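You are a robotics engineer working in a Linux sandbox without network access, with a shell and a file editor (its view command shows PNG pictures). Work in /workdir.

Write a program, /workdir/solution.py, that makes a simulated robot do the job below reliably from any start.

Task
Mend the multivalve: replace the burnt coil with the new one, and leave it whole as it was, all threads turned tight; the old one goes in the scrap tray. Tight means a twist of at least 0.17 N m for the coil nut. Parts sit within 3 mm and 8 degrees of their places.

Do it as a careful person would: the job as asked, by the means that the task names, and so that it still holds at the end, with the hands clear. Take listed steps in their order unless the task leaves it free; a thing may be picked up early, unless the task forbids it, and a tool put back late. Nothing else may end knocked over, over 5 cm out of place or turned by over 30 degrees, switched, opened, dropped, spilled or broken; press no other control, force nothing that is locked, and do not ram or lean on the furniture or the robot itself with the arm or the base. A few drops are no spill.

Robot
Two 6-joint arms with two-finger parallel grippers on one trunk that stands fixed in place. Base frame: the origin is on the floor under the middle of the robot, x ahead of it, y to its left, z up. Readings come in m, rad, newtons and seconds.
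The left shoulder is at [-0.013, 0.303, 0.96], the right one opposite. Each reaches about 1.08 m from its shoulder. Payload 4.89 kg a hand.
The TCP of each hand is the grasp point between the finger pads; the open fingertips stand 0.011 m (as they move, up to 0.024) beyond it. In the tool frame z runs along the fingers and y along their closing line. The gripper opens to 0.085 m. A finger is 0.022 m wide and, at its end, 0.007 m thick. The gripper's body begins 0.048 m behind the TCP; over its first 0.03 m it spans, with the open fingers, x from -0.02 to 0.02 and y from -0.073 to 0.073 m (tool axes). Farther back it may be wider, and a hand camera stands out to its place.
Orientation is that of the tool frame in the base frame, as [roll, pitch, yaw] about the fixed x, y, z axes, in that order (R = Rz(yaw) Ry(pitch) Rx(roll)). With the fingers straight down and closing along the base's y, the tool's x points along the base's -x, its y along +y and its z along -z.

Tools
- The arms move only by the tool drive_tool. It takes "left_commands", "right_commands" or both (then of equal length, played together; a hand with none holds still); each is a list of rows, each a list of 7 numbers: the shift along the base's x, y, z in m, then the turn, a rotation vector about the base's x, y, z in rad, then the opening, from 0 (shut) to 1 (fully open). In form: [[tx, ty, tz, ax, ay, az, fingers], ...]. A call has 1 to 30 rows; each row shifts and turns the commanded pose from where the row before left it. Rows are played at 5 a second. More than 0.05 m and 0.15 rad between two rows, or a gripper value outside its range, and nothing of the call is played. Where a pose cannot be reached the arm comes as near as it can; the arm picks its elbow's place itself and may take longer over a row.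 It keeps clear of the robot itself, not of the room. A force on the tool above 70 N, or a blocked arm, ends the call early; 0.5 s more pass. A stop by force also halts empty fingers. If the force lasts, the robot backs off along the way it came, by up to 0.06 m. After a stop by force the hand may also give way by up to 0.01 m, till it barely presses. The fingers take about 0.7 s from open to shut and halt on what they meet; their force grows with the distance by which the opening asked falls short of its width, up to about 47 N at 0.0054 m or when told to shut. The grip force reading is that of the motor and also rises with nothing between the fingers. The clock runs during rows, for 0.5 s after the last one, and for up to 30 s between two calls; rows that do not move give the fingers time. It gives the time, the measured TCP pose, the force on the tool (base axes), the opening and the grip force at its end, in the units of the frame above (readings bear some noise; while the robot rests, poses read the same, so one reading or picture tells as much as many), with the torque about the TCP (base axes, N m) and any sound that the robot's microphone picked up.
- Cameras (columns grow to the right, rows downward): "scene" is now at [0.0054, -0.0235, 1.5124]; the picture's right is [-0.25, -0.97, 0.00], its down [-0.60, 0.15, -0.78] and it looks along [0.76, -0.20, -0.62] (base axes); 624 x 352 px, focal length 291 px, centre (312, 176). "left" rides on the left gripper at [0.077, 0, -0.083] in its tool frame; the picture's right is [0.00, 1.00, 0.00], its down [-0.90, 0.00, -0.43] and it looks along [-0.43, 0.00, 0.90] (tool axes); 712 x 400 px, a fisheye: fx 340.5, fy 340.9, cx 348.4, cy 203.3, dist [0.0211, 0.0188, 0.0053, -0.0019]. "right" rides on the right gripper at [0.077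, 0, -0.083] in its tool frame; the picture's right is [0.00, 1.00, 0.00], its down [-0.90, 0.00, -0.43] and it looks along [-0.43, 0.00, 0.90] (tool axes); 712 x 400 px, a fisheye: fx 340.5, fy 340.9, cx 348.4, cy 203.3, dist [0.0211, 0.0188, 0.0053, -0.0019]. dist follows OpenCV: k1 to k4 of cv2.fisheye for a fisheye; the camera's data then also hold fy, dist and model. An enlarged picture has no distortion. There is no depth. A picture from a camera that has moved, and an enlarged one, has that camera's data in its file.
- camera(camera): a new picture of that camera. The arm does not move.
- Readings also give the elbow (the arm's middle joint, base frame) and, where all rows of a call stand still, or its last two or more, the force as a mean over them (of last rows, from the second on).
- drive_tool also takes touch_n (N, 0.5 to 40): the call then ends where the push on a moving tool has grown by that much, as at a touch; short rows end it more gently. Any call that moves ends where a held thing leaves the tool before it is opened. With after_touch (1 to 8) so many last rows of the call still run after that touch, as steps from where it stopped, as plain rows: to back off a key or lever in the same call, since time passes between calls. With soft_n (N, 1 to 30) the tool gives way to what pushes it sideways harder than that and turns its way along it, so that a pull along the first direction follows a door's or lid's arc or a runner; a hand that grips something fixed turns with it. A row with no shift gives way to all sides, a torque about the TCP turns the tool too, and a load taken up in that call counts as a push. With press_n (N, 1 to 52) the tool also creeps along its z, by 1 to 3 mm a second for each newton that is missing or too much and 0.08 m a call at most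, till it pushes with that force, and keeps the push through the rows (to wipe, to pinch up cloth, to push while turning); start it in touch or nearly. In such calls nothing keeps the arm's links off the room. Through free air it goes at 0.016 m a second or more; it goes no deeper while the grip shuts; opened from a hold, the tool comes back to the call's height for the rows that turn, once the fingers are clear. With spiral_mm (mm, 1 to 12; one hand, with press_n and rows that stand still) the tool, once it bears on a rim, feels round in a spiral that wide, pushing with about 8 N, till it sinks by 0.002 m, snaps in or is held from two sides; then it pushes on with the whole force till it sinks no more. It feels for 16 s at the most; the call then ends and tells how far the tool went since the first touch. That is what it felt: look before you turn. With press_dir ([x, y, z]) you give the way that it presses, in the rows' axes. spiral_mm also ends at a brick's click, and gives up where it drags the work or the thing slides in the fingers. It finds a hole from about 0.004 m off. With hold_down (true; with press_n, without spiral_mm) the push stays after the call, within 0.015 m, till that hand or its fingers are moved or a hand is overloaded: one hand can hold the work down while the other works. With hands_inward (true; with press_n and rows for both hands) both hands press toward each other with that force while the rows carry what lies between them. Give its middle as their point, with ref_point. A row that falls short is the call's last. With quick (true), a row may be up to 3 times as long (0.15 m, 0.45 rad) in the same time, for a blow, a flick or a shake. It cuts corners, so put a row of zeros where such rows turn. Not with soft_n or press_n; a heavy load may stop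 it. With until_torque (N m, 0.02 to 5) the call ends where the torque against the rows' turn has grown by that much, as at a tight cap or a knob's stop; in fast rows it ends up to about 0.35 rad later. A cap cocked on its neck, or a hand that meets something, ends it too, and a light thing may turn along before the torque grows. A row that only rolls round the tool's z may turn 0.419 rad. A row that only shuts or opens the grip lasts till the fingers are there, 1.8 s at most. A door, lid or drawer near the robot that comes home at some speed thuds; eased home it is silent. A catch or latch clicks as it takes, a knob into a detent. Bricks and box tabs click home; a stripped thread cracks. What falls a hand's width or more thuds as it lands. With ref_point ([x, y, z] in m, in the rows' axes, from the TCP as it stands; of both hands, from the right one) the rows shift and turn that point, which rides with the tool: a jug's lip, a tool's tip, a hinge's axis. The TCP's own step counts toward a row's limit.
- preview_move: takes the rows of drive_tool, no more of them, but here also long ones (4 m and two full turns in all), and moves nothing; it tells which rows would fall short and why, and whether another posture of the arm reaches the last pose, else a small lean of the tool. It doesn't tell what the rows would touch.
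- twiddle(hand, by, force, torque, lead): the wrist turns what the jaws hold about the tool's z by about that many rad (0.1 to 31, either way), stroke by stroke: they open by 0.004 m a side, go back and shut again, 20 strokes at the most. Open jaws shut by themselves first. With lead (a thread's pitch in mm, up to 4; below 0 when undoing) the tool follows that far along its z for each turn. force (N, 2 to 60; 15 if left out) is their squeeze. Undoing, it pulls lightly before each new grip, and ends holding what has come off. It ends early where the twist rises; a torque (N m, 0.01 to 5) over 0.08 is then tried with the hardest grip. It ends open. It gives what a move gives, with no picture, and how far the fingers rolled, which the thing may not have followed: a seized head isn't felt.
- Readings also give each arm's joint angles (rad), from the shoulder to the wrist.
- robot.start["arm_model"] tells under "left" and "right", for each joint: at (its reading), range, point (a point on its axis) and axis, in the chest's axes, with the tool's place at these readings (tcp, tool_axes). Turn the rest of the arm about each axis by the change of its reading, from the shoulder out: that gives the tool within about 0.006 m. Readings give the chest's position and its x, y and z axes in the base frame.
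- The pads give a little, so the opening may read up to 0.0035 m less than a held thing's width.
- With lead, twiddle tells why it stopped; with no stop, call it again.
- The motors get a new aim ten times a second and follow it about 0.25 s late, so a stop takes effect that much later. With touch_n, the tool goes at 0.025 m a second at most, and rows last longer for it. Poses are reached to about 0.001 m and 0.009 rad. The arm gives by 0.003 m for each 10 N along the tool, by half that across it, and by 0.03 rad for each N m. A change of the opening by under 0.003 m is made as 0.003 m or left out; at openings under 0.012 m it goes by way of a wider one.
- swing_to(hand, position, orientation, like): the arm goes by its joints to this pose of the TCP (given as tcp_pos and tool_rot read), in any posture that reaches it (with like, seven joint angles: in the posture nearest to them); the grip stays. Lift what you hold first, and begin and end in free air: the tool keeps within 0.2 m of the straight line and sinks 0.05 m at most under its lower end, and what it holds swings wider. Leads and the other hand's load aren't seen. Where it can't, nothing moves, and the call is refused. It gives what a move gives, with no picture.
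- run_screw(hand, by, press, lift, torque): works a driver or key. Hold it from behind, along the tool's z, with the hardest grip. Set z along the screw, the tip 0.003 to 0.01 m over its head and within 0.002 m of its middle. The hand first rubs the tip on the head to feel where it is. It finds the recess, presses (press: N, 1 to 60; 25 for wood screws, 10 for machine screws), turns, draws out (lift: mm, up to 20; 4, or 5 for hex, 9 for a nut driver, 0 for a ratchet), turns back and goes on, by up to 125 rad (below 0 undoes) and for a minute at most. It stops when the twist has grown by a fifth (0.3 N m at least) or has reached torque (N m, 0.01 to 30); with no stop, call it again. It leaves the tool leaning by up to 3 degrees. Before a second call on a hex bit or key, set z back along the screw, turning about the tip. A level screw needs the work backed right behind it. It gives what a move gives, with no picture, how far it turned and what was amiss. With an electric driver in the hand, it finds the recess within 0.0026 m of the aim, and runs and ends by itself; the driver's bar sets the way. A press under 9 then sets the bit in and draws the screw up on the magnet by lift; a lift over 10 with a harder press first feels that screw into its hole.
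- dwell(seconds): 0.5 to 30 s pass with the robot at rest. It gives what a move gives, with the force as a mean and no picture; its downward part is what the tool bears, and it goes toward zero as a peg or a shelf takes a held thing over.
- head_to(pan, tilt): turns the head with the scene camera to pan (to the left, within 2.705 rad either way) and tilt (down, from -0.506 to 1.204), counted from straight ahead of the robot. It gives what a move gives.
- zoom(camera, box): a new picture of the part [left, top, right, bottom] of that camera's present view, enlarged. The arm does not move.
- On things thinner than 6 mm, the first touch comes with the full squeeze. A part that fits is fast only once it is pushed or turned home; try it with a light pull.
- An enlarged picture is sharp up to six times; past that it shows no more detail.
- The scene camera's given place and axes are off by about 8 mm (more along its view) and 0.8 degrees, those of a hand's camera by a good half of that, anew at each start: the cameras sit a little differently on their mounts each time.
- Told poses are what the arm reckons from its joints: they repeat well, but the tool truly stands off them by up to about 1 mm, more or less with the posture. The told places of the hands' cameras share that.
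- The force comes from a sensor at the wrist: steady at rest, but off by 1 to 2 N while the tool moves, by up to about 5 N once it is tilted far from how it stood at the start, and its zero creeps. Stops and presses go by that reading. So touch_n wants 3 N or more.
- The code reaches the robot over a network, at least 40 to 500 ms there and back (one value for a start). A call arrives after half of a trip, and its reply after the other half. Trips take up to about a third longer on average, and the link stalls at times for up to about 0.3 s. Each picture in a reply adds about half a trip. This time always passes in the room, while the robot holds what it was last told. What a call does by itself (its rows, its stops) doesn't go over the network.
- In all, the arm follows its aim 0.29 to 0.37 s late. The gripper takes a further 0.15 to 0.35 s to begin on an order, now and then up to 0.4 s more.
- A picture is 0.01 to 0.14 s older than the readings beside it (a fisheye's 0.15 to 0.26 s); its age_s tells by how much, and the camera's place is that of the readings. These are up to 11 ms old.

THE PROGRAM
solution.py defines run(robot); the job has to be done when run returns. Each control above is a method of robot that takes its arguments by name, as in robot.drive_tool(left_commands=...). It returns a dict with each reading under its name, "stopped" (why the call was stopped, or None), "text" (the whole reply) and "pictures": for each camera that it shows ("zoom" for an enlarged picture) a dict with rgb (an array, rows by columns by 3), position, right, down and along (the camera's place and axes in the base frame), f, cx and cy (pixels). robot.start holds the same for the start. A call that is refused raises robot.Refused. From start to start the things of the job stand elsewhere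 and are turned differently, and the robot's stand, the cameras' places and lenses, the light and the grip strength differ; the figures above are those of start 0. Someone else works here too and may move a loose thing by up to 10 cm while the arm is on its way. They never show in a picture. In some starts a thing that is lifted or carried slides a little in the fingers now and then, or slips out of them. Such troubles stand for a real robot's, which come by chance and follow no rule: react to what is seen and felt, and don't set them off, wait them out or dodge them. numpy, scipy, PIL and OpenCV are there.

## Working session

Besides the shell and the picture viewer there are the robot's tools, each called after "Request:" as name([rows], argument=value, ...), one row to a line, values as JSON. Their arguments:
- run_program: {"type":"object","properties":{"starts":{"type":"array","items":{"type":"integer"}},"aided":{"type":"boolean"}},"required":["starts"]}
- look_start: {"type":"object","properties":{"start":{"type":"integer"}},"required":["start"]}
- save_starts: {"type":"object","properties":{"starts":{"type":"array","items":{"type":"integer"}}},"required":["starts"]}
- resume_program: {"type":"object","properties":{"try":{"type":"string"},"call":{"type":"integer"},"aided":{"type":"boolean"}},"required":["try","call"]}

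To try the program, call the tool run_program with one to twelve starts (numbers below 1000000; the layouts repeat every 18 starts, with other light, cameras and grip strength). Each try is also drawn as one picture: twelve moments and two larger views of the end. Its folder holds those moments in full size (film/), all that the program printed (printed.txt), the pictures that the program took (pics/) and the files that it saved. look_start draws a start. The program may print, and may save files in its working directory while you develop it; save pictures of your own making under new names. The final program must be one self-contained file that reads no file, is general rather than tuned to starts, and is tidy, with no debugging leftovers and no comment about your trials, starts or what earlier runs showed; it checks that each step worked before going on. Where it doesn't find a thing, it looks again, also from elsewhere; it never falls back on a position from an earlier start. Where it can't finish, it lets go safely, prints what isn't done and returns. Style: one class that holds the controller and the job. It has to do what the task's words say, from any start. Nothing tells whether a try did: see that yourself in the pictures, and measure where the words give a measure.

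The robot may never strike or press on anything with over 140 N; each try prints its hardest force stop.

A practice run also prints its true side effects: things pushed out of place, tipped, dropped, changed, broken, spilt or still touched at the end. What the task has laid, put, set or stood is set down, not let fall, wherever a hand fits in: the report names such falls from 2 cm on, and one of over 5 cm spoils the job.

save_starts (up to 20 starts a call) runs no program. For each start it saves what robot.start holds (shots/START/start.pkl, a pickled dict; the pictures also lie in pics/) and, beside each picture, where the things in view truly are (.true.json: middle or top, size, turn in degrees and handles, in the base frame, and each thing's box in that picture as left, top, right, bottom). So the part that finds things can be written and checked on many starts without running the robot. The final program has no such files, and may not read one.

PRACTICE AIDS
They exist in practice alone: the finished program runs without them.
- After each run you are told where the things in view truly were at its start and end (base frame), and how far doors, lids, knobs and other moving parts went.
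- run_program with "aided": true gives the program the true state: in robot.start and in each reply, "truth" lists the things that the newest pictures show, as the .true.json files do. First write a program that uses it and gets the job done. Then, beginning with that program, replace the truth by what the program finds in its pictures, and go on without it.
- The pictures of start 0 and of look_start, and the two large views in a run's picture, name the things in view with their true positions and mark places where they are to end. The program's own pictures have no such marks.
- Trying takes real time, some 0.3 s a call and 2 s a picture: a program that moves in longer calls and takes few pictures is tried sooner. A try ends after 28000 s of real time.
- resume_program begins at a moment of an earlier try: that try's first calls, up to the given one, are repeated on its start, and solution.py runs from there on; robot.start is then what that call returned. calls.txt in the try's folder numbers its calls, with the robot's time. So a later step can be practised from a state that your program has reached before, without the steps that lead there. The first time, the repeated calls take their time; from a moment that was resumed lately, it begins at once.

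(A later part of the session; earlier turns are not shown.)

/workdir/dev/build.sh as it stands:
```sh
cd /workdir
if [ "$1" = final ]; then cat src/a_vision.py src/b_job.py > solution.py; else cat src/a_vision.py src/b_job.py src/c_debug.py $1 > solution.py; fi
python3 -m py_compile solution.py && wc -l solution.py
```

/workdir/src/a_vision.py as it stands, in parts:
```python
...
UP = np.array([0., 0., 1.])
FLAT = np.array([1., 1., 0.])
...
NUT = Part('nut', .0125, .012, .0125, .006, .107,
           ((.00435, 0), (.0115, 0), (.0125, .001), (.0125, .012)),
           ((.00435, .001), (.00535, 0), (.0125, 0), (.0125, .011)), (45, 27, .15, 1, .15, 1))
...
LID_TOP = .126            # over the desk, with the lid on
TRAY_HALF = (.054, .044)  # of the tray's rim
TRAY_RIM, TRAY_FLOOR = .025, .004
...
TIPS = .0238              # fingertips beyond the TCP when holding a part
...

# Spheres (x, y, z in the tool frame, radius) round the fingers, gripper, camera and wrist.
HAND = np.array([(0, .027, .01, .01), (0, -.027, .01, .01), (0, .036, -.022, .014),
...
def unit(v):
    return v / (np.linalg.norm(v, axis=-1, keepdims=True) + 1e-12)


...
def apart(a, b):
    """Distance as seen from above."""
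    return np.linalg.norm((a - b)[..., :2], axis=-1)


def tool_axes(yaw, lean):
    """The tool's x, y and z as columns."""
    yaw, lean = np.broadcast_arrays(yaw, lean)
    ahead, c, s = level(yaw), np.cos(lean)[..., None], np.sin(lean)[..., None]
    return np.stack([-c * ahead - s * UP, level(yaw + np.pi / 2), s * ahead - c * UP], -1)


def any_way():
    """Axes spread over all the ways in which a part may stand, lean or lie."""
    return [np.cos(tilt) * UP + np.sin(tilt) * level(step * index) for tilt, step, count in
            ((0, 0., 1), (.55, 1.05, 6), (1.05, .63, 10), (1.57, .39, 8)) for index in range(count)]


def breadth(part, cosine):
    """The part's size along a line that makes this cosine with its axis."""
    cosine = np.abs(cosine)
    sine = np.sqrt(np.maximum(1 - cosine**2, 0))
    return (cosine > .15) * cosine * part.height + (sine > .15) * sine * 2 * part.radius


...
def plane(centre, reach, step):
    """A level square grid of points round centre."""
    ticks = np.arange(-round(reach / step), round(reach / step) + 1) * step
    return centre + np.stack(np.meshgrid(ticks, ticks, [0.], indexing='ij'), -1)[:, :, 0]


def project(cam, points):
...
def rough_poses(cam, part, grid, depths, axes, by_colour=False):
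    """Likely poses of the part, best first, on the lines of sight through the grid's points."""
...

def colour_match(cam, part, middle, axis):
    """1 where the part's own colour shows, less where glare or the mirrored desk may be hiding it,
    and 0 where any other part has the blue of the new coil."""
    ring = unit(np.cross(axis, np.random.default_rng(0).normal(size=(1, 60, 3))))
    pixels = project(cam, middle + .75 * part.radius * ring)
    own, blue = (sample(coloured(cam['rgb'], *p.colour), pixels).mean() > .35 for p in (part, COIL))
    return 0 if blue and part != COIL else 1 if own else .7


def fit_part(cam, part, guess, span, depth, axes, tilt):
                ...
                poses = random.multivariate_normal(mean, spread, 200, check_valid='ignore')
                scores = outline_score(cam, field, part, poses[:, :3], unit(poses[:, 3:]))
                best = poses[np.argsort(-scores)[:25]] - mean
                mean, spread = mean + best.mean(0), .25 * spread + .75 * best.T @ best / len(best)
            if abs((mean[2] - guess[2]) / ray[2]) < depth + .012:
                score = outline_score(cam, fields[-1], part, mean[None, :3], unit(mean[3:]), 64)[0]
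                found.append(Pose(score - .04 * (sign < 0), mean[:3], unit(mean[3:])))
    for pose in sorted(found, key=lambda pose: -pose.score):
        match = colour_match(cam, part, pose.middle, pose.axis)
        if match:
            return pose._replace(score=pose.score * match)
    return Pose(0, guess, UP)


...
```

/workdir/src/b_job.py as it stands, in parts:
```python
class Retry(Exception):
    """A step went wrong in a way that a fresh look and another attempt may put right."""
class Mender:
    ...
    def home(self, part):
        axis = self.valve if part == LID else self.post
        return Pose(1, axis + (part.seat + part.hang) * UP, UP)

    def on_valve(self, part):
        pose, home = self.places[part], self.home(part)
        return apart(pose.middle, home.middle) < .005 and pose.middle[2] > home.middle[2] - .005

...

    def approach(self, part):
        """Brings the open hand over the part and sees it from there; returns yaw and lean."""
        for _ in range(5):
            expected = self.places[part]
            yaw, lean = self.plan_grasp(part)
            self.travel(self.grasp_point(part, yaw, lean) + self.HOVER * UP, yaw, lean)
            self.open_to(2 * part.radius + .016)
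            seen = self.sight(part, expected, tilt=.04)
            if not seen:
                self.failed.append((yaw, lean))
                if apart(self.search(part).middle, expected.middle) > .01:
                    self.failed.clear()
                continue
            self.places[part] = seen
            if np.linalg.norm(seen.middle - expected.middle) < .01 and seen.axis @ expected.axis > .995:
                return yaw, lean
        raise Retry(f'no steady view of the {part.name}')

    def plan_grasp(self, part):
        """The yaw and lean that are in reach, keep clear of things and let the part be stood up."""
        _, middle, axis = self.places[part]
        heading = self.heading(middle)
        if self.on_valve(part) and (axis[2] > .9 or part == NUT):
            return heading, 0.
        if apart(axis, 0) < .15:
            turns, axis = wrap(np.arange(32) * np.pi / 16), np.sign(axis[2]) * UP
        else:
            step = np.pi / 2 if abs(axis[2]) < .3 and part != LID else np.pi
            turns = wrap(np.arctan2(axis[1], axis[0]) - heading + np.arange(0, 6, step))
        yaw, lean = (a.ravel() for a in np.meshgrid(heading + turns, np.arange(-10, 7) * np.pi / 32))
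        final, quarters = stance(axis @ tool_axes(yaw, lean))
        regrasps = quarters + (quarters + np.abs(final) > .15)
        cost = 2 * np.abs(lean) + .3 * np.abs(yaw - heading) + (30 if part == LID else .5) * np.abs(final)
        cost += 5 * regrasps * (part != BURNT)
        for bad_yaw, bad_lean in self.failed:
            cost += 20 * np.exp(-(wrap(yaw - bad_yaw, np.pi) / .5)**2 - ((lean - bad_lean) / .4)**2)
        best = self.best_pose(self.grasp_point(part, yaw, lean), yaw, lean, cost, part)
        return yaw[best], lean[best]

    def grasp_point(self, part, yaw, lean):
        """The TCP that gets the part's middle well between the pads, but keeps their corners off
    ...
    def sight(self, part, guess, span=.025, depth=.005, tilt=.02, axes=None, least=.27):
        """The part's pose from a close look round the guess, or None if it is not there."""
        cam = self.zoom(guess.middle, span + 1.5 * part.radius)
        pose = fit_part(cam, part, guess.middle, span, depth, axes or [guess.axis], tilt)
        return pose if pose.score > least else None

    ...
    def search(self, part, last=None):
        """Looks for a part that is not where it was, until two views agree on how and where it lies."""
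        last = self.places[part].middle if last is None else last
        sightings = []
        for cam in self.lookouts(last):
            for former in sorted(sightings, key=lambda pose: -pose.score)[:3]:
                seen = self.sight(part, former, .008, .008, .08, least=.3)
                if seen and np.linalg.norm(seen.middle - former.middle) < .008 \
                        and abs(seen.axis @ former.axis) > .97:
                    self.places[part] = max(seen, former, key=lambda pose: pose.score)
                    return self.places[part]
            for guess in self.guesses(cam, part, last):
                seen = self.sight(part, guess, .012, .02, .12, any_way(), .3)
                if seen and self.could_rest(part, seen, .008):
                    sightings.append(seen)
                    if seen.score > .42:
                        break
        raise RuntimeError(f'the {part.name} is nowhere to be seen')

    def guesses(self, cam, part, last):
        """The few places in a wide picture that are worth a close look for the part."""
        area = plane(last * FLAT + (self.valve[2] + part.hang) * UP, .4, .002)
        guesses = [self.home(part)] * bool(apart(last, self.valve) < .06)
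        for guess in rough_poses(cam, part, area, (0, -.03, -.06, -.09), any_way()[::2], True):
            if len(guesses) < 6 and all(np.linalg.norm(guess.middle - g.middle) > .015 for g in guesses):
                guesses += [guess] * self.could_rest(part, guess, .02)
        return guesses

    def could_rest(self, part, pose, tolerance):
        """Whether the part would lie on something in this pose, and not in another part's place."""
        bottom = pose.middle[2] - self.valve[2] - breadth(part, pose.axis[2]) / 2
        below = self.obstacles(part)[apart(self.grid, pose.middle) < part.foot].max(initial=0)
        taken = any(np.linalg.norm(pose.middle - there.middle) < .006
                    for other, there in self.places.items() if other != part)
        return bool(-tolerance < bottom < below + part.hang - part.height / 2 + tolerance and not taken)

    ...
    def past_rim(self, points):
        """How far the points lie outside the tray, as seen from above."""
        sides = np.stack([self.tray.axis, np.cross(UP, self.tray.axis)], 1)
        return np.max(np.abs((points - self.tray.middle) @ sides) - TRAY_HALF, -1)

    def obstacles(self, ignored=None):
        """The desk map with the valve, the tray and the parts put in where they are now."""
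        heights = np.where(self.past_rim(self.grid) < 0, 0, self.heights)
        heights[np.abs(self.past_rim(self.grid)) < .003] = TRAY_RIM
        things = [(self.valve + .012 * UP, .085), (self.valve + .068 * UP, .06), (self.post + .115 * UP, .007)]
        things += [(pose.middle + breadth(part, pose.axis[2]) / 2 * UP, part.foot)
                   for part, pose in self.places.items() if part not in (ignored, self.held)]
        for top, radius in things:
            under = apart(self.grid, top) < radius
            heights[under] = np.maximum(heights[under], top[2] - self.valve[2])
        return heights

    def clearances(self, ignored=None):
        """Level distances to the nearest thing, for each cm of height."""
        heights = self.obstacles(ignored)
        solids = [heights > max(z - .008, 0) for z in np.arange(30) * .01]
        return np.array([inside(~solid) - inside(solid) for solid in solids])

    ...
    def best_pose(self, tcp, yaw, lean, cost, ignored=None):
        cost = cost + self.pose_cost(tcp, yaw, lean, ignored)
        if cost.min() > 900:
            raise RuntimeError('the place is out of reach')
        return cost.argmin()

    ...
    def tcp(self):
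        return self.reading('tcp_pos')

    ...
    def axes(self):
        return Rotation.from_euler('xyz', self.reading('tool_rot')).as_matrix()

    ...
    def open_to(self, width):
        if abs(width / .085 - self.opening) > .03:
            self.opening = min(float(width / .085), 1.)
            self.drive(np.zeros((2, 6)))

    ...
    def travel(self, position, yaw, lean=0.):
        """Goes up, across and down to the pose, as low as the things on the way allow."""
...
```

```bash
cd /workdir && python3 - <<'E'
p='src/a_vision.py'; s=open(p).read()
s=s.replace('''# Spheres (x, y, z''','''# What stands on the valve's base: x (away from the post), y, top and radius.
VALVE = ((0, 0, .012, .085), (0, 0, .068, .06), (.0196, .0125, .075, .014), (.0155, -.0215, .077, .008))
# Spheres (x, y, z''')
open(p,'w').write(s)
p='src/b_job.py'; s=open(p).read()
a=s.index("    def approach"); b=s.index("    def plan_grasp")
s=s[:a]+'''    def approach(self, part):
        """Brings the open hand over the part and sees that it is there; returns yaw and lean."""
        for _ in range(5):
            expected = self.places[part]
            yaw, lean = self.plan_grasp(part)
            hover = self.grasp_point(part, yaw, lean) + self.HOVER * UP
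            self.travel(hover, yaw, lean)
            self.open_to(2 * part.radius + .016)
            seen = self.places[part] = self.sight(part, expected, tilt=.04) or self.search(part)
            if np.linalg.norm(seen.middle - expected.middle) < .01 and seen.axis @ expected.axis > .995:
                if np.linalg.norm(self.tcp - hover) > .01:
                    self.travel(hover, yaw, lean)
                return yaw, lean
        raise Retry(f'no steady view of the {part.name}')

'''+s[b:]
s=s.replace("if self.on_valve(part) and (axis[2] > .9 or part == NUT):","if self.on_valve(part) and (abs(axis[2]) > .9 or part == NUT):")
s=s.replace('''        best = self.best_pose(self.grasp_point(part, yaw, lean), yaw, lean, cost, part)
''','''        tcp = self.grasp_point(part, yaw, lean)
        best = self.best_pose(tcp, yaw, lean, cost + self.fouling(part, tcp, tool_axes(yaw, lean)), part)
''')
a=s.index("    def obstacles"); b=s.index("    def clearances")
s=s[:a]+'''    def pillars(self, ignored):
        """The valve and the parts that are not in the hand, as upright cylinders: top and radius."""
        away = unit(self.valve - self.post)
        pillars = [(self.valve + x * away + y * np.cross(UP, away) + z * UP, r) for x, y, z, r in VALVE]
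        pillars += [(pose.middle + breadth(part, pose.axis[2]) / 2 * UP, part.foot)
                    for part, pose in self.places.items() if part not in (ignored, self.held)]
        return pillars + [(self.post + POST_TOP * UP, .007)]

    def obstacles(self, ignored=None):
        """The desk map with the valve, the tray and the parts put in where they are now."""
        heights = np.where(self.past_rim(self.grid) < 0, 0, self.heights)
        heights[np.abs(self.past_rim(self.grid)) < .003] = TRAY_RIM
        for top, radius in self.pillars(ignored):
            under = apart(self.grid, top) < radius
            heights[under] = np.maximum(heights[under], top[2] - self.valve[2])
        return heights

    def fouling(self, part, tcp, axes):
        """For each grasp of the part, how badly the open fingers would meet its neighbours."""
        pads = np.array([(x, side * (part.radius + y), z) for x in (-.011, 0, .011) for side in (-1, 1)
                         for y in (.005, .013) for z in (TIPS, .01, -.01)])
        points = tcp[:, None] + pads @ axes.transpose(0, 2, 1)
        gaps = [np.maximum(apart(points, top) - r, points[..., 2] - top[2]) for top, r in self.pillars(part)]
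        gaps.append(np.maximum(np.abs(self.past_rim(points)) - .006, points[..., 2] - self.tray.middle[2]))
        return 15 * np.clip(1 - np.min(gaps, (0, 2)) / .002, 0, 5)

'''+s[b:]
a=s.index("    def guesses"); b=s.index("    def could_rest")
s=s[:a]+'''    def guesses(self, cam, part, last):
        """The few places in a wide picture that are worth a close look for the part."""
        area = plane(last * FLAT + (self.valve[2] + part.hang) * UP, .4, .002)
        guesses, rays = [self.home(part)] * bool(apart(last, self.valve) < .06), []
        for guess in rough_poses(cam, part, area, (0, -.03, -.06, -.09), any_way()[::2], True):
            ray = unit(guess.middle - cam['position'])
            if len(rays) < 6 and all(np.linalg.norm(ray - other) > .03 for other in rays) \\
                    and colour_match(cam, part, guess) and self.could_rest(part, guess, .02):
                guesses.append(guess)
                rays.append(ray)
        return guesses

'''+s[b:]
s=s.replace("self.sight(part, guess, .012, .02, .12, any_way(), .3)","self.sight(part, guess, .012, .03, .12, any_way(), .3)")
open(p,'w').write(s)
p='src/a_vision.py'; s=open(p).read()
s=s.replace("def colour_match(cam, part, middle, axis):","def colour_match(cam, part, pose):").replace("np.cross(axis, np.random","np.cross(pose.axis, np.random").replace("project(cam, middle + .75","project(cam, pose.middle + .75").replace("colour_match(cam, part, pose.middle, pose.axis)","colour_match(cam, part, pose)")
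s=s.replace("TRAY_HALF =","POST_TOP = .115\nTRAY_HALF =")
open(p,'w').write(s)
E
sh dev/build.sh
```

```text
1194 solution.py
```

Request:
run_program(starts=[18,19,20,21,22,23,24,25,26,27,28,29], aided=true)

```text
start 18: the program ran to its end; ended at 661 s after 351 calls; force stops 0; side effects: none; picture: runs/018_start18/film.png
truly, at the start (base frame, m): coil middle [0.827, -0.485, 0.777], turned -51.0 degrees; sealing collar middle [0.809, -0.305, 0.865], turned -87.0 degrees; coil nut middle [0.809, -0.305, 0.875], turned -87.0 degrees; housing lid middle [0.81, -0.322, 0.864], turned -87.0 degrees; burnt coil middle [0.809, -0.305, 0.845], turned -87.0 degrees; scrap top [0.89, -0.127, 0.766], turned -84.0 degrees; quotation sheet middle [0.914, -0.737, 0.995], its own corners [[0.994, -0.573, 0.994], [0.786, -0.607, 0.995], [0.834, -0.9, 0.995], [1.042, -0.866, 0.995]], 100% lying open; next turn key middle [0.729, 0.056, 0.789], slid to -0.0 (shut 0.0, open 0.003); back turn key middle [0.726, 0.102, 0.789], slid to -0.0 (shut 0.0, open 0.003); turn call box middle [0.728, 0.074, 0.774], turned -87.0 degrees
truly, at the end (base frame, m): coil middle [0.81, -0.304, 0.845], turned -38.0 degrees; sealing collar middle [0.81, -0.305, 0.865], turned -88.0 degrees; coil nut middle [0.809, -0.305, 0.875], turned 84.0 degrees; housing lid middle [0.81, -0.322, 0.864], turned -86.0 degrees; burnt coil middle [0.889, -0.136, 0.781], turned -75.0 degrees; scrap top [0.89, -0.127, 0.766], turned -84.0 degrees; scrap tray middle [0.89, -0.127, 0.775], turned -84.0 degrees; duster middle [0.721, -0.152, 0.774], its own corners [[0.76, -0.098, 0.765], [0.75, -0.095, 0.771], [0.737, -0.082, 0.772], [0.758, -0.096, 0.783]], 29% lying open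; multivalve middle [0.81, -0.322, 0.819], turned -87.0 degrees; next turn key middle [0.729, 0.056, 0.789], slid to -0.0 (shut 0.0, open 0.003); bulb kit box middle [0.917, 0.095, 0.797], turned -82.0 degrees; turn call box middle [0.728, 0.074, 0.774], turned -87.0 degrees; back turn key middle [0.726, 0.102, 0.789], slid to -0.0 (shut 0.0, open 0.003); till cash key middle [1.054, 0.087, 0.815], slid to -0.0 (shut 0.0, open 0.003); leaflet middle [1.172, -0.306, 0.895], turned -88.0 degrees; till total key middle [1.102, 0.089, 0.815], slid to -0.0 (shut 0.0, open 0.003)
truly, parts that move: next turn key slides from 0 (shut) to 3 (open) mm: -0 at the start, -0 to -0 on the way, -0 at the end; back turn key slides from 0 (shut) to 3 (open) mm: -0 at the start, -0 to -0 on the way, -0 at the end; till cash key slides from 0 (shut) to 3 (open) mm: -0 at the start, -0 to -0 on the way, -0 at the end; till total key slides from 0 (shut) to 3 (open) mm: -0 at the start, -0 to -0 on the way, -0 at the end; till void key slides from 0 (shut) to 3 (open) mm: -0 at the start, -0 to -0 on the way, -0 at the end
The multivalve is mended.

start 19: the program ran to its end; ended at 721 s after 355 calls; force stops 0; side effects: none; picture: runs/018_start19/film.png
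truly, at the start (base frame, m): coil middle [0.888, 0.186, 0.778], turned -142.0 degrees; sealing collar middle [0.777, 0.365, 0.866], turned -41.0 degrees; coil nut middle [0.777, 0.365, 0.877], turned -140.0 degrees; housing lid middle [0.79, 0.353, 0.865], turned -41.0 degrees; burnt coil middle [0.777, 0.365, 0.846], turned -41.0 degrees; scrap top [0.707, 0.547, 0.767], turned -38.0 degrees; next turn key middle [0.464, 0.562, 0.79], slid to -0.0 (shut 0.0, open 0.003); back turn key middle [0.43, 0.592, 0.79], slid to -0.0 (shut 0.0, open 0.003); turn call box middle [0.451, 0.574, 0.775], turned -41.0 degrees; duster middle [0.606, 0.41, 0.775], its own corners [[0.596, 0.475, 0.766], [0.587, 0.47, 0.772], [0.568, 0.47, 0.773], [0.593, 0.475, 0.784]], 29% lying open; bulb kit box middle [0.569, 0.722, 0.798], turned -36.0 degrees
truly, at the end (base frame, m): coil middle [0.777, 0.365, 0.846], turned -125.0 degrees; sealing collar middle [0.778, 0.366, 0.866], turned -41.0 degrees; coil nut middle [0.778, 0.366, 0.876], turned 90.0 degrees; housing lid middle [0.791, 0.354, 0.865], turned -41.0 degrees; burnt coil middle [0.71, 0.549, 0.782], turned -139.0 degrees; scrap top [0.707, 0.547, 0.767], turned -38.0 degrees; scrap tray middle [0.707, 0.547, 0.776], turned -38.0 degrees; duster middle [0.606, 0.41, 0.775], its own corners [[0.596, 0.475, 0.766], [0.587, 0.47, 0.772], [0.568, 0.47, 0.773], [0.593, 0.475, 0.784]], 29% lying open; multivalve middle [0.791, 0.354, 0.82], turned -41.0 degrees; bulb kit box middle [0.569, 0.722, 0.798], turned -36.0 degrees; till cash key middle [0.671, 0.814, 0.816], slid to -0.0 (shut 0.0, open 0.003); next turn key middle [0.464, 0.562, 0.79], slid to -0.0 (shut 0.0, open 0.003); till total key middle [0.703, 0.85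, 0.816], slid to -0.0 (shut 0.0, open 0.003); turn call box middle [0.451, 0.574, 0.775], turned -41.0 degrees; back turn key middle [0.43, 0.592, 0.79], slid to -0.0 (shut 0.0, open 0.003); leaflet middle [1.04, 0.689, 0.896], turned -38.0 degrees
truly, parts that move: next turn key slides from 0 (shut) to 3 (open) mm: -0 at the start, -0 to -0 on the way, -0 at the end; back turn key slides from 0 (shut) to 3 (open) mm: -0 at the start, -0 to -0 on the way, -0 at the end; till cash key slides from 0 (shut) to 3 (open) mm: -0 at the start, -0 to -0 on the way, -0 at the end; till total key slides from 0 (shut) to 3 (open) mm: -0 at the start, -0 to -0 on the way, -0 at the end; till void key slides from 0 (shut) to 3 (open) mm: -0 at the start, -0 to -0 on the way, -0 at the end; till no sale key slides from 0 (shut) to 3 (open) mm: -0 at the start, -0 to -0 on the way, -0 at the end
The multivalve is mended.

start 20: the program ran to its end; ended at 786 s after 374 calls; force stops 0; side effects: none; picture: runs/018_start20/film.png
truly, at the start (base frame, m): coil middle [1.018, 0.132, 0.771], turned 167.0 degrees; housing lid middle [0.874, 0.2, 0.858], turned -51.0 degrees; burnt coil middle [0.864, 0.213, 0.839], turned -51.0 degrees; scrap top [0.823, 0.404, 0.76], turned -48.0 degrees; back turn key middle [0.556, 0.493, 0.783], slid to -0.0 (shut 0.0, open 0.003); next turn key middle [0.585, 0.457, 0.783], slid to -0.0 (shut 0.0, open 0.003); turn call box middle [0.574, 0.471, 0.768], turned -51.0 degrees
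truly, at the end (base frame, m): coil middle [0.863, 0.213, 0.839], turned 173.0 degrees; sealing collar middle [0.863, 0.213, 0.858], turned -52.0 degrees; coil nut middle [0.864, 0.213, 0.869], turned 139.0 degrees; housing lid middle [0.874, 0.2, 0.858], turned -51.0 degrees; burnt coil middle [0.827, 0.406, 0.775], turned -36.0 degrees; scrap top [0.823, 0.404, 0.76], turned -48.0 degrees; scrap tray middle [0.823, 0.404, 0.768], turned -48.0 degrees; duster middle [0.702, 0.285, 0.767], its own corners [[0.702, 0.351, 0.759], [0.692, 0.347, 0.764], [0.674, 0.351, 0.765], [0.698, 0.352, 0.777]], 29% lying open; multivalve middle [0.874, 0.2, 0.813], turned -51.0 degrees; bulb kit box middle [0.714, 0.6, 0.791], turned -46.0 degrees; till cash key middle [0.829, 0.674, 0.809], slid to -0.0 (shut 0.0, open 0.003); next turn key middle [0.585, 0.457, 0.783], slid to -0.0 (shut 0.0, open 0.003); till total key middle [0.866, 0.704, 0.809], slid to -0.0 (shut 0.0, open 0.003); turn call box middle [0.574, 0.471, 0.768], turned -51.0 degrees; back turn key middle [0.556, 0.493, 0.783], slid to -0.0 (shut 0.0, open 0.003); leaflet middle [1.188, 0.398, 0.888], turned -54.0 degrees
truly, parts that move: back turn key slides from 0 (shut) to 3 (open) mm: -0 at the start, -0 to -0 on the way, -0 at the end; next turn key slides from 0 (shut) to 3 (open) mm: -0 at the start, -0 to -0 on the way, -0 at the end; till cash key slides from 0 (shut) to 3 (open) mm: -0 at the start, -0 to -0 on the way, -0 at the end; till total key slides from 0 (shut) to 3 (open) mm: -0 at the start, -0 to -0 on the way, -0 at the end; till void key slides from 0 (shut) to 3 (open) mm: -0 at the start, -0 to -0 on the way, -0 at the end
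The multivalve is mended.

start 21: the program ran to its end; ended at 641 s after 331 calls; force stops 0; side effects: none; picture: runs/018_start21/film.png
truly, at the start (base frame, m): coil middle [0.945, -0.419, 0.784], turned 60.0 degrees; sealing collar middle [0.81, -0.289, 0.872], turned -84.0 degrees; coil nut middle [0.81, -0.289, 0.883], turned 98.0 degrees; housing lid middle [0.811, -0.306, 0.872], turned -84.0 degrees; burnt coil middle [0.81, -0.289, 0.852], turned -84.0 degrees; scrap top [0.88, -0.107, 0.773], turned -81.0 degrees; next turn key middle [0.709, 0.067, 0.796], slid to -0.0 (shut 0.0, open 0.003); back turn key middle [0.704, 0.113, 0.796], slid to -0.0 (shut 0.0, open 0.003); multivalve middle [0.811, -0.306, 0.826], turned -84.0 degrees; turn call box middle [0.707, 0.085, 0.781], turned -84.0 degrees; duster middle [0.713, -0.141, 0.781], its own corners [[0.749, -0.086, 0.772], [0.738, -0.083, 0.778], [0.725, -0.071, 0.779], [0.746, -0.083, 0.79]], 29% lying open
truly, at the end (base frame, m): coil middle [0.81, -0.289, 0.852], turned 91.0 degrees; sealing collar middle [0.809, -0.289, 0.872], turned -85.0 degrees; coil nut middle [0.81, -0.289, 0.882], turned -3.0 degrees; housing lid middle [0.811, -0.306, 0.872], turned -84.0 degrees; burnt coil middle [0.88, -0.114, 0.788], turned -49.0 degrees; scrap top [0.88, -0.107, 0.773], turned -81.0 degrees; scrap tray middle [0.88, -0.107, 0.782], turned -81.0 degrees; duster middle [0.713, -0.141, 0.781], its own corners [[0.749, -0.086, 0.772], [0.738, -0.083, 0.778], [0.725, -0.071, 0.779], [0.746, -0.083, 0.79]], 29% lying open; multivalve middle [0.811, -0.306, 0.826], turned -84.0 degrees; next turn key middle [0.709, 0.067, 0.796], slid to -0.0 (shut 0.0, open 0.003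); bulb kit box middle [0.895, 0.116, 0.804], turned -79.0 degrees; turn call box middle [0.707, 0.085, 0.781], turned -84.0 degrees; back turn key middle [0.704, 0.113, 0.796], slid to -0.0 (shut 0.0, open 0.003); till cash key middle [1.031, 0.115, 0.822], slid to -0.0 (shut 0.0, open 0.003); leaflet middle [1.166, -0.235, 0.902], turned -94.0 degrees; till total key middle [1.079, 0.121, 0.822], slid to -0.0 (shut 0.0, open 0.003)
truly, parts that move: next turn key slides from 0 (shut) to 3 (open) mm: -0 at the start, -0 to -0 on the way, -0 at the end; back turn key slides from 0 (shut) to 3 (open) mm: -0 at the start, -0 to -0 on the way, -0 at the end; till cash key slides from 0 (shut) to 3 (open) mm: -0 at the start, -0 to -0 on the way, -0 at the end; till total key slides from 0 (shut) to 3 (open) mm: -0 at the start, -0 to -0 on the way, -0 at the end; till void key slides from 0 (shut) to 3 (open) mm: -0 at the start, -0 to -0 on the way, -0 at the end
The multivalve is mended.

start 22: the program ran to its end; ended at 111 s after 93 calls; force stops 0; side effects: none; picture: runs/018_start22/film.png
truly, at the start (base frame, m): coil middle [1.044, 0.145, 0.766], turned 101.0 degrees; sealing collar middle [0.805, 0.268, 0.853], turned -46.0 degrees; coil nut middle [0.805, 0.268, 0.865], turned 93.0 degrees; housing lid middle [0.816, 0.256, 0.853], turned -46.0 degrees; burnt coil middle [0.805, 0.268, 0.834], turned -46.0 degrees; scrap top [0.75, 0.455, 0.755], turned -43.0 degrees; bulb kit box middle [0.626, 0.642, 0.786], turned -41.0 degrees; next turn key middle [0.508, 0.49, 0.778], slid to -0.0 (shut 0.0, open 0.003); back turn key middle [0.476, 0.523, 0.778], slid to -0.0 (shut 0.0, open 0.003); oil filter box middle [0.529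, 0.728, 0.801], turned -52.0 degrees; turn call box middle [0.496, 0.503, 0.763], turned -46.0 degrees; till cash key middle [0.735, 0.724, 0.804], slid to -0.0 (shut 0.0, open 0.003); scrap tray middle [0.75, 0.455, 0.763], turned -43.0 degrees; coin middle [0.382, 0.65, 0.756], turned -136.0 degrees; coin middle [0.368, 0.625, 0.756], turned -136.0 degrees; till total key middle [0.77, 0.758, 0.804], slid to -0.0 (shut 0.0, open 0.003)
truly, at the end (base frame, m): coil middle [1.044, 0.145, 0.766], turned 101.0 degrees; sealing collar middle [0.805, 0.268, 0.853], turned -46.0 degrees; coil nut middle [0.805, 0.268, 0.865], turned 93.0 degrees; housing lid middle [0.816, 0.256, 0.853], turned -46.0 degrees; burnt coil middle [0.805, 0.268, 0.834], turned -46.0 degrees; scrap top [0.75, 0.455, 0.755], turned -43.0 degrees; multivalve middle [0.816, 0.256, 0.808], turned -46.0 degrees; duster middle [0.638, 0.327, 0.762], its own corners [[0.633, 0.393, 0.754], [0.623, 0.388, 0.759], [0.605, 0.39, 0.76], [0.629, 0.393, 0.772]], 29% lying open
truly, parts that move: next turn key slides from 0 (shut) to 3 (open) mm: -0 at the start, -0 to -0 on the way, -0 at the end; back turn key slides from 0 (shut) to 3 (open) mm: -0 at the start, -0 to -0 on the way, -0 at the end; till cash key slides from 0 (shut) to 3 (open) mm: -0 at the start, -0 to -0 on the way, -0 at the end; till total key slides from 0 (shut) to 3 (open) mm: -0 at the start, -0 to -0 on the way, -0 at the end
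Trying again to find the valve, the tray and the new coil: the knob went out of sight
Trying again to find the valve, the tray and the new coil: the knob went out of sight
Trying again to find the valve, the tray and the new coil: the knob went out of sight
Trying again to find the valve, the tray and the new coil: the knob went out of sight
Trying again to find the valve, the tray and the new coil: the knob went out of sight
Trying again to find the valve, the tray and the new coil: the knob went out of sight
Trying again to find the valve, the tray and the new coil: the knob went out of sight
Trying again to find the valve, the tray and the new coil: the knob went out of sight
Stopped: could not find the valve, the tray and the new coil. Not done: find the valve, the tray and the new coil; take the lid off; find the post; take the nut off; take the collar off; put the burnt coil in the scrap tray; fit the new coil; fit the collar; start the nut on its thread; tighten the nut; press the lid on; see that the burnt coil is still in the tray

start 23: the program ran to its end; ended at 672 s after 313 calls; force stops 0; side effects: none; picture: runs/018_start23/film.png
truly, at the start (base frame, m): coil middle [0.85, 0.163, 0.784], turned 40.0 degrees; sealing collar middle [0.753, 0.386, 0.872], turned -48.0 degrees; coil nut middle [0.753, 0.386, 0.884], turned 99.0 degrees; housing lid middle [0.765, 0.373, 0.871], turned -48.0 degrees; burnt coil middle [0.753, 0.386, 0.852], turned -48.0 degrees; scrap top [0.705, 0.575, 0.773], turned -45.0 degrees; next turn key middle [0.465, 0.617, 0.796], slid to -0.0 (shut 0.0, open 0.003); back turn key middle [0.434, 0.652, 0.796], slid to -0.0 (shut 0.0, open 0.003); turn call box middle [0.453, 0.631, 0.781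], turned -48.0 degrees; duster middle [0.588, 0.45, 0.781], its own corners [[0.586, 0.517, 0.772], [0.576, 0.512, 0.778], [0.557, 0.515, 0.779], [0.582, 0.517, 0.79]], 29% lying open
truly, at the end (base frame, m): coil middle [0.753, 0.385, 0.852], turned 57.0 degrees; sealing collar middle [0.753, 0.386, 0.872], turned -49.0 degrees; coil nut middle [0.753, 0.386, 0.882], turned 61.0 degrees; housing lid middle [0.764, 0.373, 0.871], turned -48.0 degrees; burnt coil middle [0.704, 0.573, 0.788], turned -54.0 degrees; scrap top [0.705, 0.575, 0.773], turned -45.0 degrees; scrap tray middle [0.705, 0.575, 0.782], turned -45.0 degrees; duster middle [0.588, 0.45, 0.781], its own corners [[0.586, 0.517, 0.772], [0.576, 0.512, 0.778], [0.557, 0.515, 0.779], [0.582, 0.517, 0.79]], 29% lying open; bulb kit box middle [0.587, 0.765, 0.814], turned -135.0 degrees; multivalve middle [0.764, 0.373, 0.826], turned -48.0 degrees; till cash key middle [0.699, 0.844, 0.822], slid to -0.0 (shut 0.0, open 0.003); leaflet middle [1.005, 0.682, 0.902], turned -47.0 degrees; next turn key middle [0.465, 0.617, 0.796], slid to -0.0 (shut 0.0, open 0.003); till total key middle [0.735, 0.876, 0.822], slid to -0.0 (shut 0.0, open 0.003); turn call box middle [0.453, 0.631, 0.781], turned -48.0 degrees; back turn key middle [0.434, 0.652, 0.796], slid to -0.0 (shut 0.0, open 0.003)
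truly, parts that move: next turn key slides from 0 (shut) to 3 (open) mm: -0 at the start, -0 to -0 on the way, -0 at the end; back turn key slides from 0 (shut) to 3 (open) mm: -0 at the start, -0 to -0 on the way, -0 at the end; till cash key slides from 0 (shut) to 3 (open) mm: -0 at the start, -0 to -0 on the way, -0 at the end; till total key slides from 0 (shut) to 3 (open) mm: -0 at the start, -0 to -0 on the way, -0 at the end; till void key slides from 0 (shut) to 3 (open) mm: -0 at the start, -0 to -0 on the way, -0 at the end
The multivalve is mended.

start 24: the program ran to its end; ended at 777 s after 369 calls; force stops 0; side effects: none; picture: runs/018_start24/film.png
truly, at the start (base frame, m): coil middle [0.941, 0.068, 0.768], turned -112.0 degrees; sealing collar middle [0.881, 0.292, 0.855], turned -41.0 degrees; coil nut middle [0.881, 0.292, 0.867], turned 68.0 degrees; housing lid middle [0.894, 0.281, 0.855], turned -41.0 degrees; burnt coil middle [0.881, 0.292, 0.836], turned -41.0 degrees; scrap top [0.81, 0.474, 0.757], turned -38.0 degrees; next turn key middle [0.566, 0.487, 0.78], slid to -0.0 (shut 0.0, open 0.003); back turn key middle [0.532, 0.518, 0.78], slid to -0.0 (shut 0.0, open 0.003); turn call box middle [0.553, 0.499, 0.765], turned -41.0 degrees
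truly, at the end (base frame, m): coil middle [0.881, 0.292, 0.836], turned -98.0 degrees; sealing collar middle [0.88, 0.292, 0.855], turned -41.0 degrees; coil nut middle [0.881, 0.292, 0.866], turned 6.0 degrees; housing lid middle [0.893, 0.281, 0.855], turned -41.0 degrees; burnt coil middle [0.812, 0.477, 0.772], turned 42.0 degrees; scrap top [0.81, 0.474, 0.757], turned -38.0 degrees; scrap tray middle [0.81, 0.474, 0.765], turned -38.0 degrees; duster middle [0.709, 0.336, 0.764], its own corners [[0.699, 0.402, 0.756], [0.689, 0.396, 0.761], [0.671, 0.397, 0.762], [0.695, 0.402, 0.774]], 29% lying open; multivalve middle [0.893, 0.281, 0.81], turned -41.0 degrees; bulb kit box middle [0.67, 0.649, 0.788], turned -36.0 degrees; till cash key middle [0.772, 0.741, 0.806], slid to -0.0 (shut 0.0, open 0.003); leaflet middle [1.11, 0.558, 0.885], turned -45.0 degrees; next turn key middle [0.566, 0.487, 0.78], slid to -0.0 (shut 0.0, open 0.003); till total key middle [0.803, 0.777, 0.806], slid to -0.0 (shut 0.0, open 0.003); turn call box middle [0.553, 0.499, 0.765], turned -41.0 degrees; back turn key middle [0.532, 0.518, 0.78], slid to -0.0 (shut 0.0, open 0.003)
truly, parts that move: next turn key slides from 0 (shut) to 3 (open) mm: -0 at the start, -0 to -0 on the way, -0 at the end; back turn key slides from 0 (shut) to 3 (open) mm: -0 at the start, -0 to -0 on the way, -0 at the end; till cash key slides from 0 (shut) to 3 (open) mm: -0 at the start, -0 to -0 on the way, -0 at the end; till total key slides from 0 (shut) to 3 (open) mm: -0 at the start, -0 to -0 on the way, -0 at the end; till void key slides from 0 (shut) to 3 (open) mm: -0 at the start, -0 to -0 on the way, -0 at the end; till no sale key slides from 0 (shut) to 3 (open) mm: -0 at the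 start, -0 to -0 on the way, -0 at the end
The multivalve is mended.

start 25: the program ran to its end; ended at 869 s after 439 calls; force stops 0; side effects: none; picture: runs/018_start25/film.png
truly, at the start (base frame, m): coil middle [0.78, -0.442, 0.772], turned -77.0 degrees; sealing collar middle [0.81, -0.286, 0.859], turned -86.0 degrees; coil nut middle [0.81, -0.286, 0.87], turned -86.0 degrees; housing lid middle [0.812, -0.303, 0.859], turned -86.0 degrees; burnt coil middle [0.81, -0.286, 0.84], turned -86.0 degrees; scrap top [0.888, -0.107, 0.761], turned -83.0 degrees; next turn key middle [0.725, 0.074, 0.784], slid to -0.0 (shut 0.0, open 0.003)
truly, at the end (base frame, m): coil middle [0.811, -0.287, 0.84], turned -55.0 degrees; sealing collar middle [0.81, -0.286, 0.859], turned -82.0 degrees; coil nut middle [0.81, -0.286, 0.87], turned 96.0 degrees; housing lid middle [0.812, -0.303, 0.859], turned -63.0 degrees; burnt coil middle [0.887, -0.113, 0.776], turned -70.0 degrees; scrap top [0.888, -0.107, 0.761], turned -83.0 degrees; scrap tray middle [0.888, -0.107, 0.769], turned -83.0 degrees; duster middle [0.72, -0.134, 0.768], its own corners [[0.759, -0.08, 0.76], [0.748, -0.077, 0.765], [0.735, -0.064, 0.766], [0.756, -0.078, 0.778]], 29% lying open; multivalve middle [0.812, -0.303, 0.814], turned -86.0 degrees; next turn key middle [0.725, 0.074, 0.784], slid to -0.0 (shut 0.0, open 0.003); bulb kit box middle [0.913, 0.115, 0.792], turned -81.0 degrees; turn call box middle [0.724, 0.092, 0.769], turned -86.0 degrees; back turn key middle [0.722, 0.12, 0.784], slid to -0.0 (shut 0.0, open 0.003); till cash key middle [1.05, 0.108, 0.81], slid to -0.0 (shut 0.0, open 0.003); till total key middle [1.098, 0.112, 0.81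], slid to -0.0 (shut 0.0, open 0.003)
truly, parts that move: next turn key slides from 0 (shut) to 3 (open) mm: -0 at the start, -0 to -0 on the way, -0 at the end; back turn key slides from 0 (shut) to 3 (open) mm: -0 at the start, -0 to -0 on the way, -0 at the end; till cash key slides from 0 (shut) to 3 (open) mm: -0 at the start, -0 to -0 on the way, -0 at the end; till total key slides from 0 (shut) to 3 (open) mm: -0 at the start, -0 to -0 on the way, -0 at the end; till void key slides from 0 (shut) to 3 (open) mm: -0 at the start, -0 to -0 on the way, -0 at the end
Trying again to take the lid off: the lid slipped out of the fingers
Trying again to take the nut off: the nut slipped out of the fingers
The multivalve is mended.

start 26: the program ran to its end; ended at 650 s after 331 calls; force stops 0; side effects: none; picture: runs/018_start26/film.png
truly, at the start (base frame, m): coil middle [0.829, 0.233, 0.773], turned -69.0 degrees; sealing collar middle [0.698, 0.403, 0.86], turned -48.0 degrees; coil nut middle [0.698, 0.403, 0.871], turned -48.0 degrees; housing lid middle [0.709, 0.391, 0.86], turned -48.0 degrees; burnt coil middle [0.698, 0.403, 0.841], turned -48.0 degrees; scrap top [0.649, 0.592, 0.762], turned -45.0 degrees; next turn key middle [0.409, 0.633, 0.785], slid to -0.0 (shut 0.0, open 0.003); back turn key middle [0.378, 0.668, 0.785], slid to -0.0 (shut 0.0, open 0.003); turn call box middle [0.397, 0.647, 0.77], turned -48.0 degrees; bulb kit box middle [0.531, 0.782, 0.793], turned -43.0 degrees; oil filter box middle [0.436, 0.871, 0.808], turned -54.0 degrees; duster middle [0.533, 0.467, 0.769], its own corners [[0.53, 0.533, 0.761], [0.52, 0.529, 0.766], [0.502, 0.531, 0.767], [0.527, 0.533, 0.779]], 29% lying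 open; coin middle [0.273, 0.772, 0.763], turned -138.0 degrees; coin middle [0.287, 0.798, 0.763], turned -138.0 degrees; scrap tray middle [0.649, 0.592, 0.77], turned -45.0 degrees
truly, at the end (base frame, m): coil middle [0.698, 0.403, 0.841], turned -55.0 degrees; sealing collar middle [0.698, 0.404, 0.86], turned -50.0 degrees; coil nut middle [0.698, 0.403, 0.871], turned 108.0 degrees; housing lid middle [0.709, 0.391, 0.86], turned -48.0 degrees; burnt coil middle [0.648, 0.59, 0.777], turned -30.0 degrees; scrap top [0.649, 0.592, 0.762], turned -45.0 degrees; scrap tray middle [0.649, 0.592, 0.77], turned -45.0 degrees; duster middle [0.533, 0.467, 0.769], its own corners [[0.53, 0.533, 0.761], [0.52, 0.529, 0.766], [0.502, 0.531, 0.767], [0.527, 0.533, 0.779]], 29% lying open; multivalve middle [0.709, 0.391, 0.815], turned -48.0 degrees; bulb kit box middle [0.531, 0.782, 0.793], turned -43.0 degrees; till cash key middle [0.642, 0.861, 0.811], slid to -0.0 (shut 0.0, open 0.003); next turn key middle [0.409, 0.633, 0.785], slid to -0.0 (shut 0.0, open 0.003); till total key middle [0.678, 0.893, 0.811], slid to -0.0 (shut 0.0, open 0.003); turn call box middle [0.397, 0.647, 0.77], turned -48.0 degrees; back turn key middle [0.378, 0.668, 0.785], slid to -0.0 (shut 0.0, open 0.003); till void key middle [0.713, 0.926, 0.811], slid to -0.0 (shut 0.0, open 0.003)
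truly, parts that move: next turn key slides from 0 (shut) to 3 (open) mm: -0 at the start, -0 to -0 on the way, -0 at the end; back turn key slides from 0 (shut) to 3 (open) mm: -0 at the start, -0 to -0 on the way, -0 at the end; till cash key slides from 0 (shut) to 3 (open) mm: -0 at the start, -0 to -0 on the way, -0 at the end; till total key slides from 0 (shut) to 3 (open) mm: -0 at the start, -0 to -0 on the way, -0 at the end; till void key slides from 0 (shut) to 3 (open) mm: -0 at the start, -0 to -0 on the way, -0 at the end; till no sale key slides from 0 (shut) to 3 (open) mm: -0 at the start, -0 to -0 on the way, -0 at the end
The multivalve is mended.

start 27: the program ran to its end; ended at 818 s after 385 calls; force stops 0; side effects: none; picture: runs/018_start27/film.png
truly, at the start (base frame, m): coil middle [0.959, 0.087, 0.767], turned 68.0 degrees; sealing collar middle [0.884, 0.235, 0.855], turned -46.0 degrees; coil nut middle [0.884, 0.235, 0.865], turned -46.0 degrees; housing lid middle [0.896, 0.223, 0.854], turned -46.0 degrees; burnt coil middle [0.884, 0.235, 0.835], turned -46.0 degrees; scrap top [0.829, 0.422, 0.756], turned -43.0 degrees; next turn key middle [0.588, 0.457, 0.779], slid to -0.0 (shut 0.0, open 0.003); back turn key middle [0.556, 0.49, 0.779], slid to -0.0 (shut 0.0, open 0.003); turn call box middle [0.575, 0.47, 0.764], turned -46.0 degrees; duster middle [0.717, 0.294, 0.764], its own corners [[0.712, 0.36, 0.755], [0.702, 0.355, 0.761], [0.684, 0.357, 0.762], [0.709, 0.36, 0.773]], 29% lying open
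truly, at the end (base frame, m): coil middle [0.884, 0.235, 0.835], turned 75.0 degrees; sealing collar middle [0.884, 0.235, 0.855], turned -47.0 degrees; coil nut middle [0.884, 0.235, 0.865], turned 124.0 degrees; housing lid middle [0.896, 0.223, 0.854], turned -45.0 degrees; burnt coil middle [0.83, 0.423, 0.771], turned -32.0 degrees; scrap top [0.829, 0.422, 0.756], turned -43.0 degrees; scrap tray middle [0.829, 0.422, 0.765], turned -43.0 degrees; duster middle [0.717, 0.294, 0.764], its own corners [[0.712, 0.36, 0.755], [0.702, 0.355, 0.761], [0.684, 0.357, 0.762], [0.709, 0.36, 0.773]], 29% lying open; multivalve middle [0.896, 0.223, 0.809], turned -46.0 degrees; bulb kit box middle [0.705, 0.609, 0.797], turned 48.0 degrees; till cash key middle [0.814, 0.691, 0.805], slid to -0.0 (shut 0.0, open 0.003); next turn key middle [0.588, 0.457, 0.779], slid to -0.0 (shut 0.0, open 0.003); till total key middle [0.849, 0.725, 0.805], slid to -0.0 (shut 0.0, open 0.003); turn call box middle [0.575, 0.47, 0.764], turned -46.0 degrees; back turn key middle [0.556, 0.49, 0.779], slid to -0.0 (shut 0.0, open 0.003); till void key middle [0.884, 0.758, 0.805], slid to -0.0 (shut 0.0, open 0.003)
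truly, parts that move: next turn key slides from 0 (shut) to 3 (open) mm: -0 at the start, -0 to -0 on the way, -0 at the end; back turn key slides from 0 (shut) to 3 (open) mm: -0 at the start, -0 to -0 on the way, -0 at the end; till cash key slides from 0 (shut) to 3 (open) mm: -0 at the start, -0 to -0 on the way, -0 at the end; till total key slides from 0 (shut) to 3 (open) mm: -0 at the start, -0 to -0 on the way, -0 at the end; till void key slides from 0 (shut) to 3 (open) mm: -0 at the start, -0 to -0 on the way, -0 at the end; till no sale key slides from 0 (shut) to 3 (open) mm: -0 at the start, -0 to -0 on the way, -0 at the end
The multivalve is mended.

start 28: the program ran to its end; ended at 928 s after 408 calls; force stops 0; side effects: none; picture: runs/018_start28/film.png
truly, at the start (base frame, m): coil middle [0.915, 0.285, 0.779], turned 77.0 degrees; sealing collar middle [0.747, 0.333, 0.867], turned -47.0 degrees; coil nut middle [0.747, 0.333, 0.878], turned 178.0 degrees; housing lid middle [0.759, 0.321, 0.866], turned -47.0 degrees; burnt coil middle [0.747, 0.333, 0.847], turned -47.0 degrees; scrap top [0.695, 0.521, 0.768], turned -44.0 degrees; next turn key middle [0.455, 0.56, 0.791], slid to -0.0 (shut 0.0, open 0.003); back turn key middle [0.424, 0.593, 0.791], slid to -0.0 (shut 0.0, open 0.003); turn call box middle [0.443, 0.573, 0.776], turned -47.0 degrees; duster middle [0.581, 0.395, 0.776], its own corners [[0.578, 0.461, 0.767], [0.568, 0.456, 0.773], [0.549, 0.459, 0.774], [0.574, 0.461, 0.785]], 29% lying open; coin middle [0.317, 0.697, 0.769], turned -137.0 degrees; coin middle [0.288, 0.702, 0.769], turned -137.0 degrees; coin middle [0.331, 0.723, 0.769], turned -137.0 degrees; coin dish middle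 [0.307, 0.719, 0.773], turned -137.0 degrees; bulb kit box middle [0.575, 0.709, 0.799], turned -42.0 degrees; multivalve middle [0.759, 0.321, 0.821], turned -47.0 degrees
truly, at the end (base frame, m): coil middle [0.748, 0.333, 0.847], turned 79.0 degrees; sealing collar middle [0.747, 0.334, 0.867], turned -49.0 degrees; coil nut middle [0.747, 0.333, 0.877], turned 54.0 degrees; housing lid middle [0.759, 0.321, 0.866], turned -49.0 degrees; burnt coil middle [0.695, 0.521, 0.783], turned -168.0 degrees; scrap top [0.695, 0.521, 0.768], turned -44.0 degrees; scrap tray middle [0.695, 0.521, 0.777], turned -44.0 degrees; duster middle [0.581, 0.395, 0.776], its own corners [[0.578, 0.461, 0.767], [0.568, 0.456, 0.773], [0.549, 0.459, 0.774], [0.574, 0.461, 0.785]], 29% lying open; multivalve middle [0.759, 0.321, 0.821], turned -47.0 degrees; bulb kit box middle [0.575, 0.709, 0.799], turned -42.0 degrees; till cash key middle [0.686, 0.79, 0.817], slid to -0.0 (shut 0.0, open 0.003); next turn key middle [0.455, 0.56, 0.791], slid to -0.0 (shut 0.0, open 0.003); till total key middle [0.721, 0.823, 0.817], slid to -0.0 (shut 0.0, open 0.003); turn call box middle [0.443, 0.573, 0.776], turned -47.0 degrees; back turn key middle [0.424, 0.593, 0.791], slid to -0.0 (shut 0.0, open 0.003); leaflet middle [1.028, 0.637, 0.897], turned -46.0 degrees
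truly, parts that move: next turn key slides from 0 (shut) to 3 (open) mm: -0 at the start, -0 to -0 on the way, -0 at the end; back turn key slides from 0 (shut) to 3 (open) mm: -0 at the start, -0 to -0 on the way, -0 at the end; till cash key slides from 0 (shut) to 3 (open) mm: -0 at the start, -0 to -0 on the way, -0 at the end; till total key slides from 0 (shut) to 3 (open) mm: -0 at the start, -0 to -0 on the way, -0 at the end; till void key slides from 0 (shut) to 3 (open) mm: -0 at the start, -0 to -0 on the way, -0 at the end; till no sale key slides from 0 (shut) to 3 (open) mm: -0 at the start, -0 to -0 on the way, -0 at the end
Trying again to find the valve, the tray and the new coil: the views of the knob disagree
Trying again to find the valve, the tray and the new coil: the knob went out of sight
Trying again to start the nut on its thread: the nut slipped out of the fingers
The multivalve is mended.

start 29: the program ran to its end; ended at 666 s after 332 calls; force stops 0; side effects: none; picture: runs/018_start29/film.png
truly, at the start (base frame, m): coil middle [0.886, 0.262, 0.766], turned -129.0 degrees; sealing collar middle [0.702, 0.38, 0.854], turned -48.0 degrees; coil nut middle [0.702, 0.38, 0.864], turned -48.0 degrees; housing lid middle [0.713, 0.367, 0.854], turned -48.0 degrees; burnt coil middle [0.702, 0.38, 0.834], turned -48.0 degrees; scrap top [0.654, 0.569, 0.755], turned -45.0 degrees; next turn key middle [0.415, 0.613, 0.778], slid to -0.0 (shut 0.0, open 0.003); back turn key middle [0.384, 0.647, 0.778], slid to -0.0 (shut 0.0, open 0.003); turn call box middle [0.403, 0.626, 0.763], turned -48.0 degrees; duster middle [0.538, 0.445, 0.763], its own corners [[0.535, 0.511, 0.754], [0.525, 0.507, 0.76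], [0.507, 0.51, 0.761], [0.532, 0.512, 0.772]], 29% lying open
truly, at the end (base frame, m): coil middle [0.702, 0.38, 0.834], turned -121.0 degrees; sealing collar middle [0.702, 0.38, 0.854], turned -51.0 degrees; coil nut middle [0.702, 0.38, 0.864], turned 141.0 degrees; housing lid middle [0.713, 0.367, 0.854], turned -48.0 degrees; burnt coil middle [0.653, 0.567, 0.77], turned -30.0 degrees; scrap top [0.654, 0.569, 0.755], turned -45.0 degrees; scrap tray middle [0.654, 0.569, 0.764], turned -45.0 degrees; duster middle [0.538, 0.445, 0.763], its own corners [[0.535, 0.511, 0.754], [0.525, 0.507, 0.76], [0.507, 0.51, 0.761], [0.532, 0.512, 0.772]], 29% lying open; multivalve middle [0.713, 0.367, 0.808], turned -48.0 degrees; bulb kit box middle [0.538, 0.76, 0.786], turned -43.0 degrees; till cash key middle [0.65, 0.838, 0.804], slid to -0.0 (shut 0.0, open 0.003); next turn key middle [0.415, 0.613, 0.778], slid to -0.0 (shut 0.0, open 0.003); till total key middle [0.686, 0.87, 0.804], slid to -0.0 (shut 0.0, open 0.003); turn call box middle [0.403, 0.626, 0.763], turned -48.0 degrees; back turn key middle [0.384, 0.647, 0.778], slid to -0.0 (shut 0.0, open 0.003); till void key middle [0.722, 0.902, 0.804], slid to -0.0 (shut 0.0, open 0.003)
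truly, parts that move: next turn key slides from 0 (shut) to 3 (open) mm: -0 at the start, -0 to -0 on the way, -0 at the end; back turn key slides from 0 (shut) to 3 (open) mm: -0 at the start, -0 to -0 on the way, -0 at the end; till cash key slides from 0 (shut) to 3 (open) mm: -0 at the start, -0 to -0 on the way, -0 at the end; till total key slides from 0 (shut) to 3 (open) mm: -0 at the start, -0 to -0 on the way, -0 at the end; till void key slides from 0 (shut) to 3 (open) mm: -0 at the start, -0 to -0 on the way, -0 at the end; till no sale key slides from 0 (shut) to 3 (open) mm: -0 at the start, -0 to -0 on the way, -0 at the end
The multivalve is mended.
```

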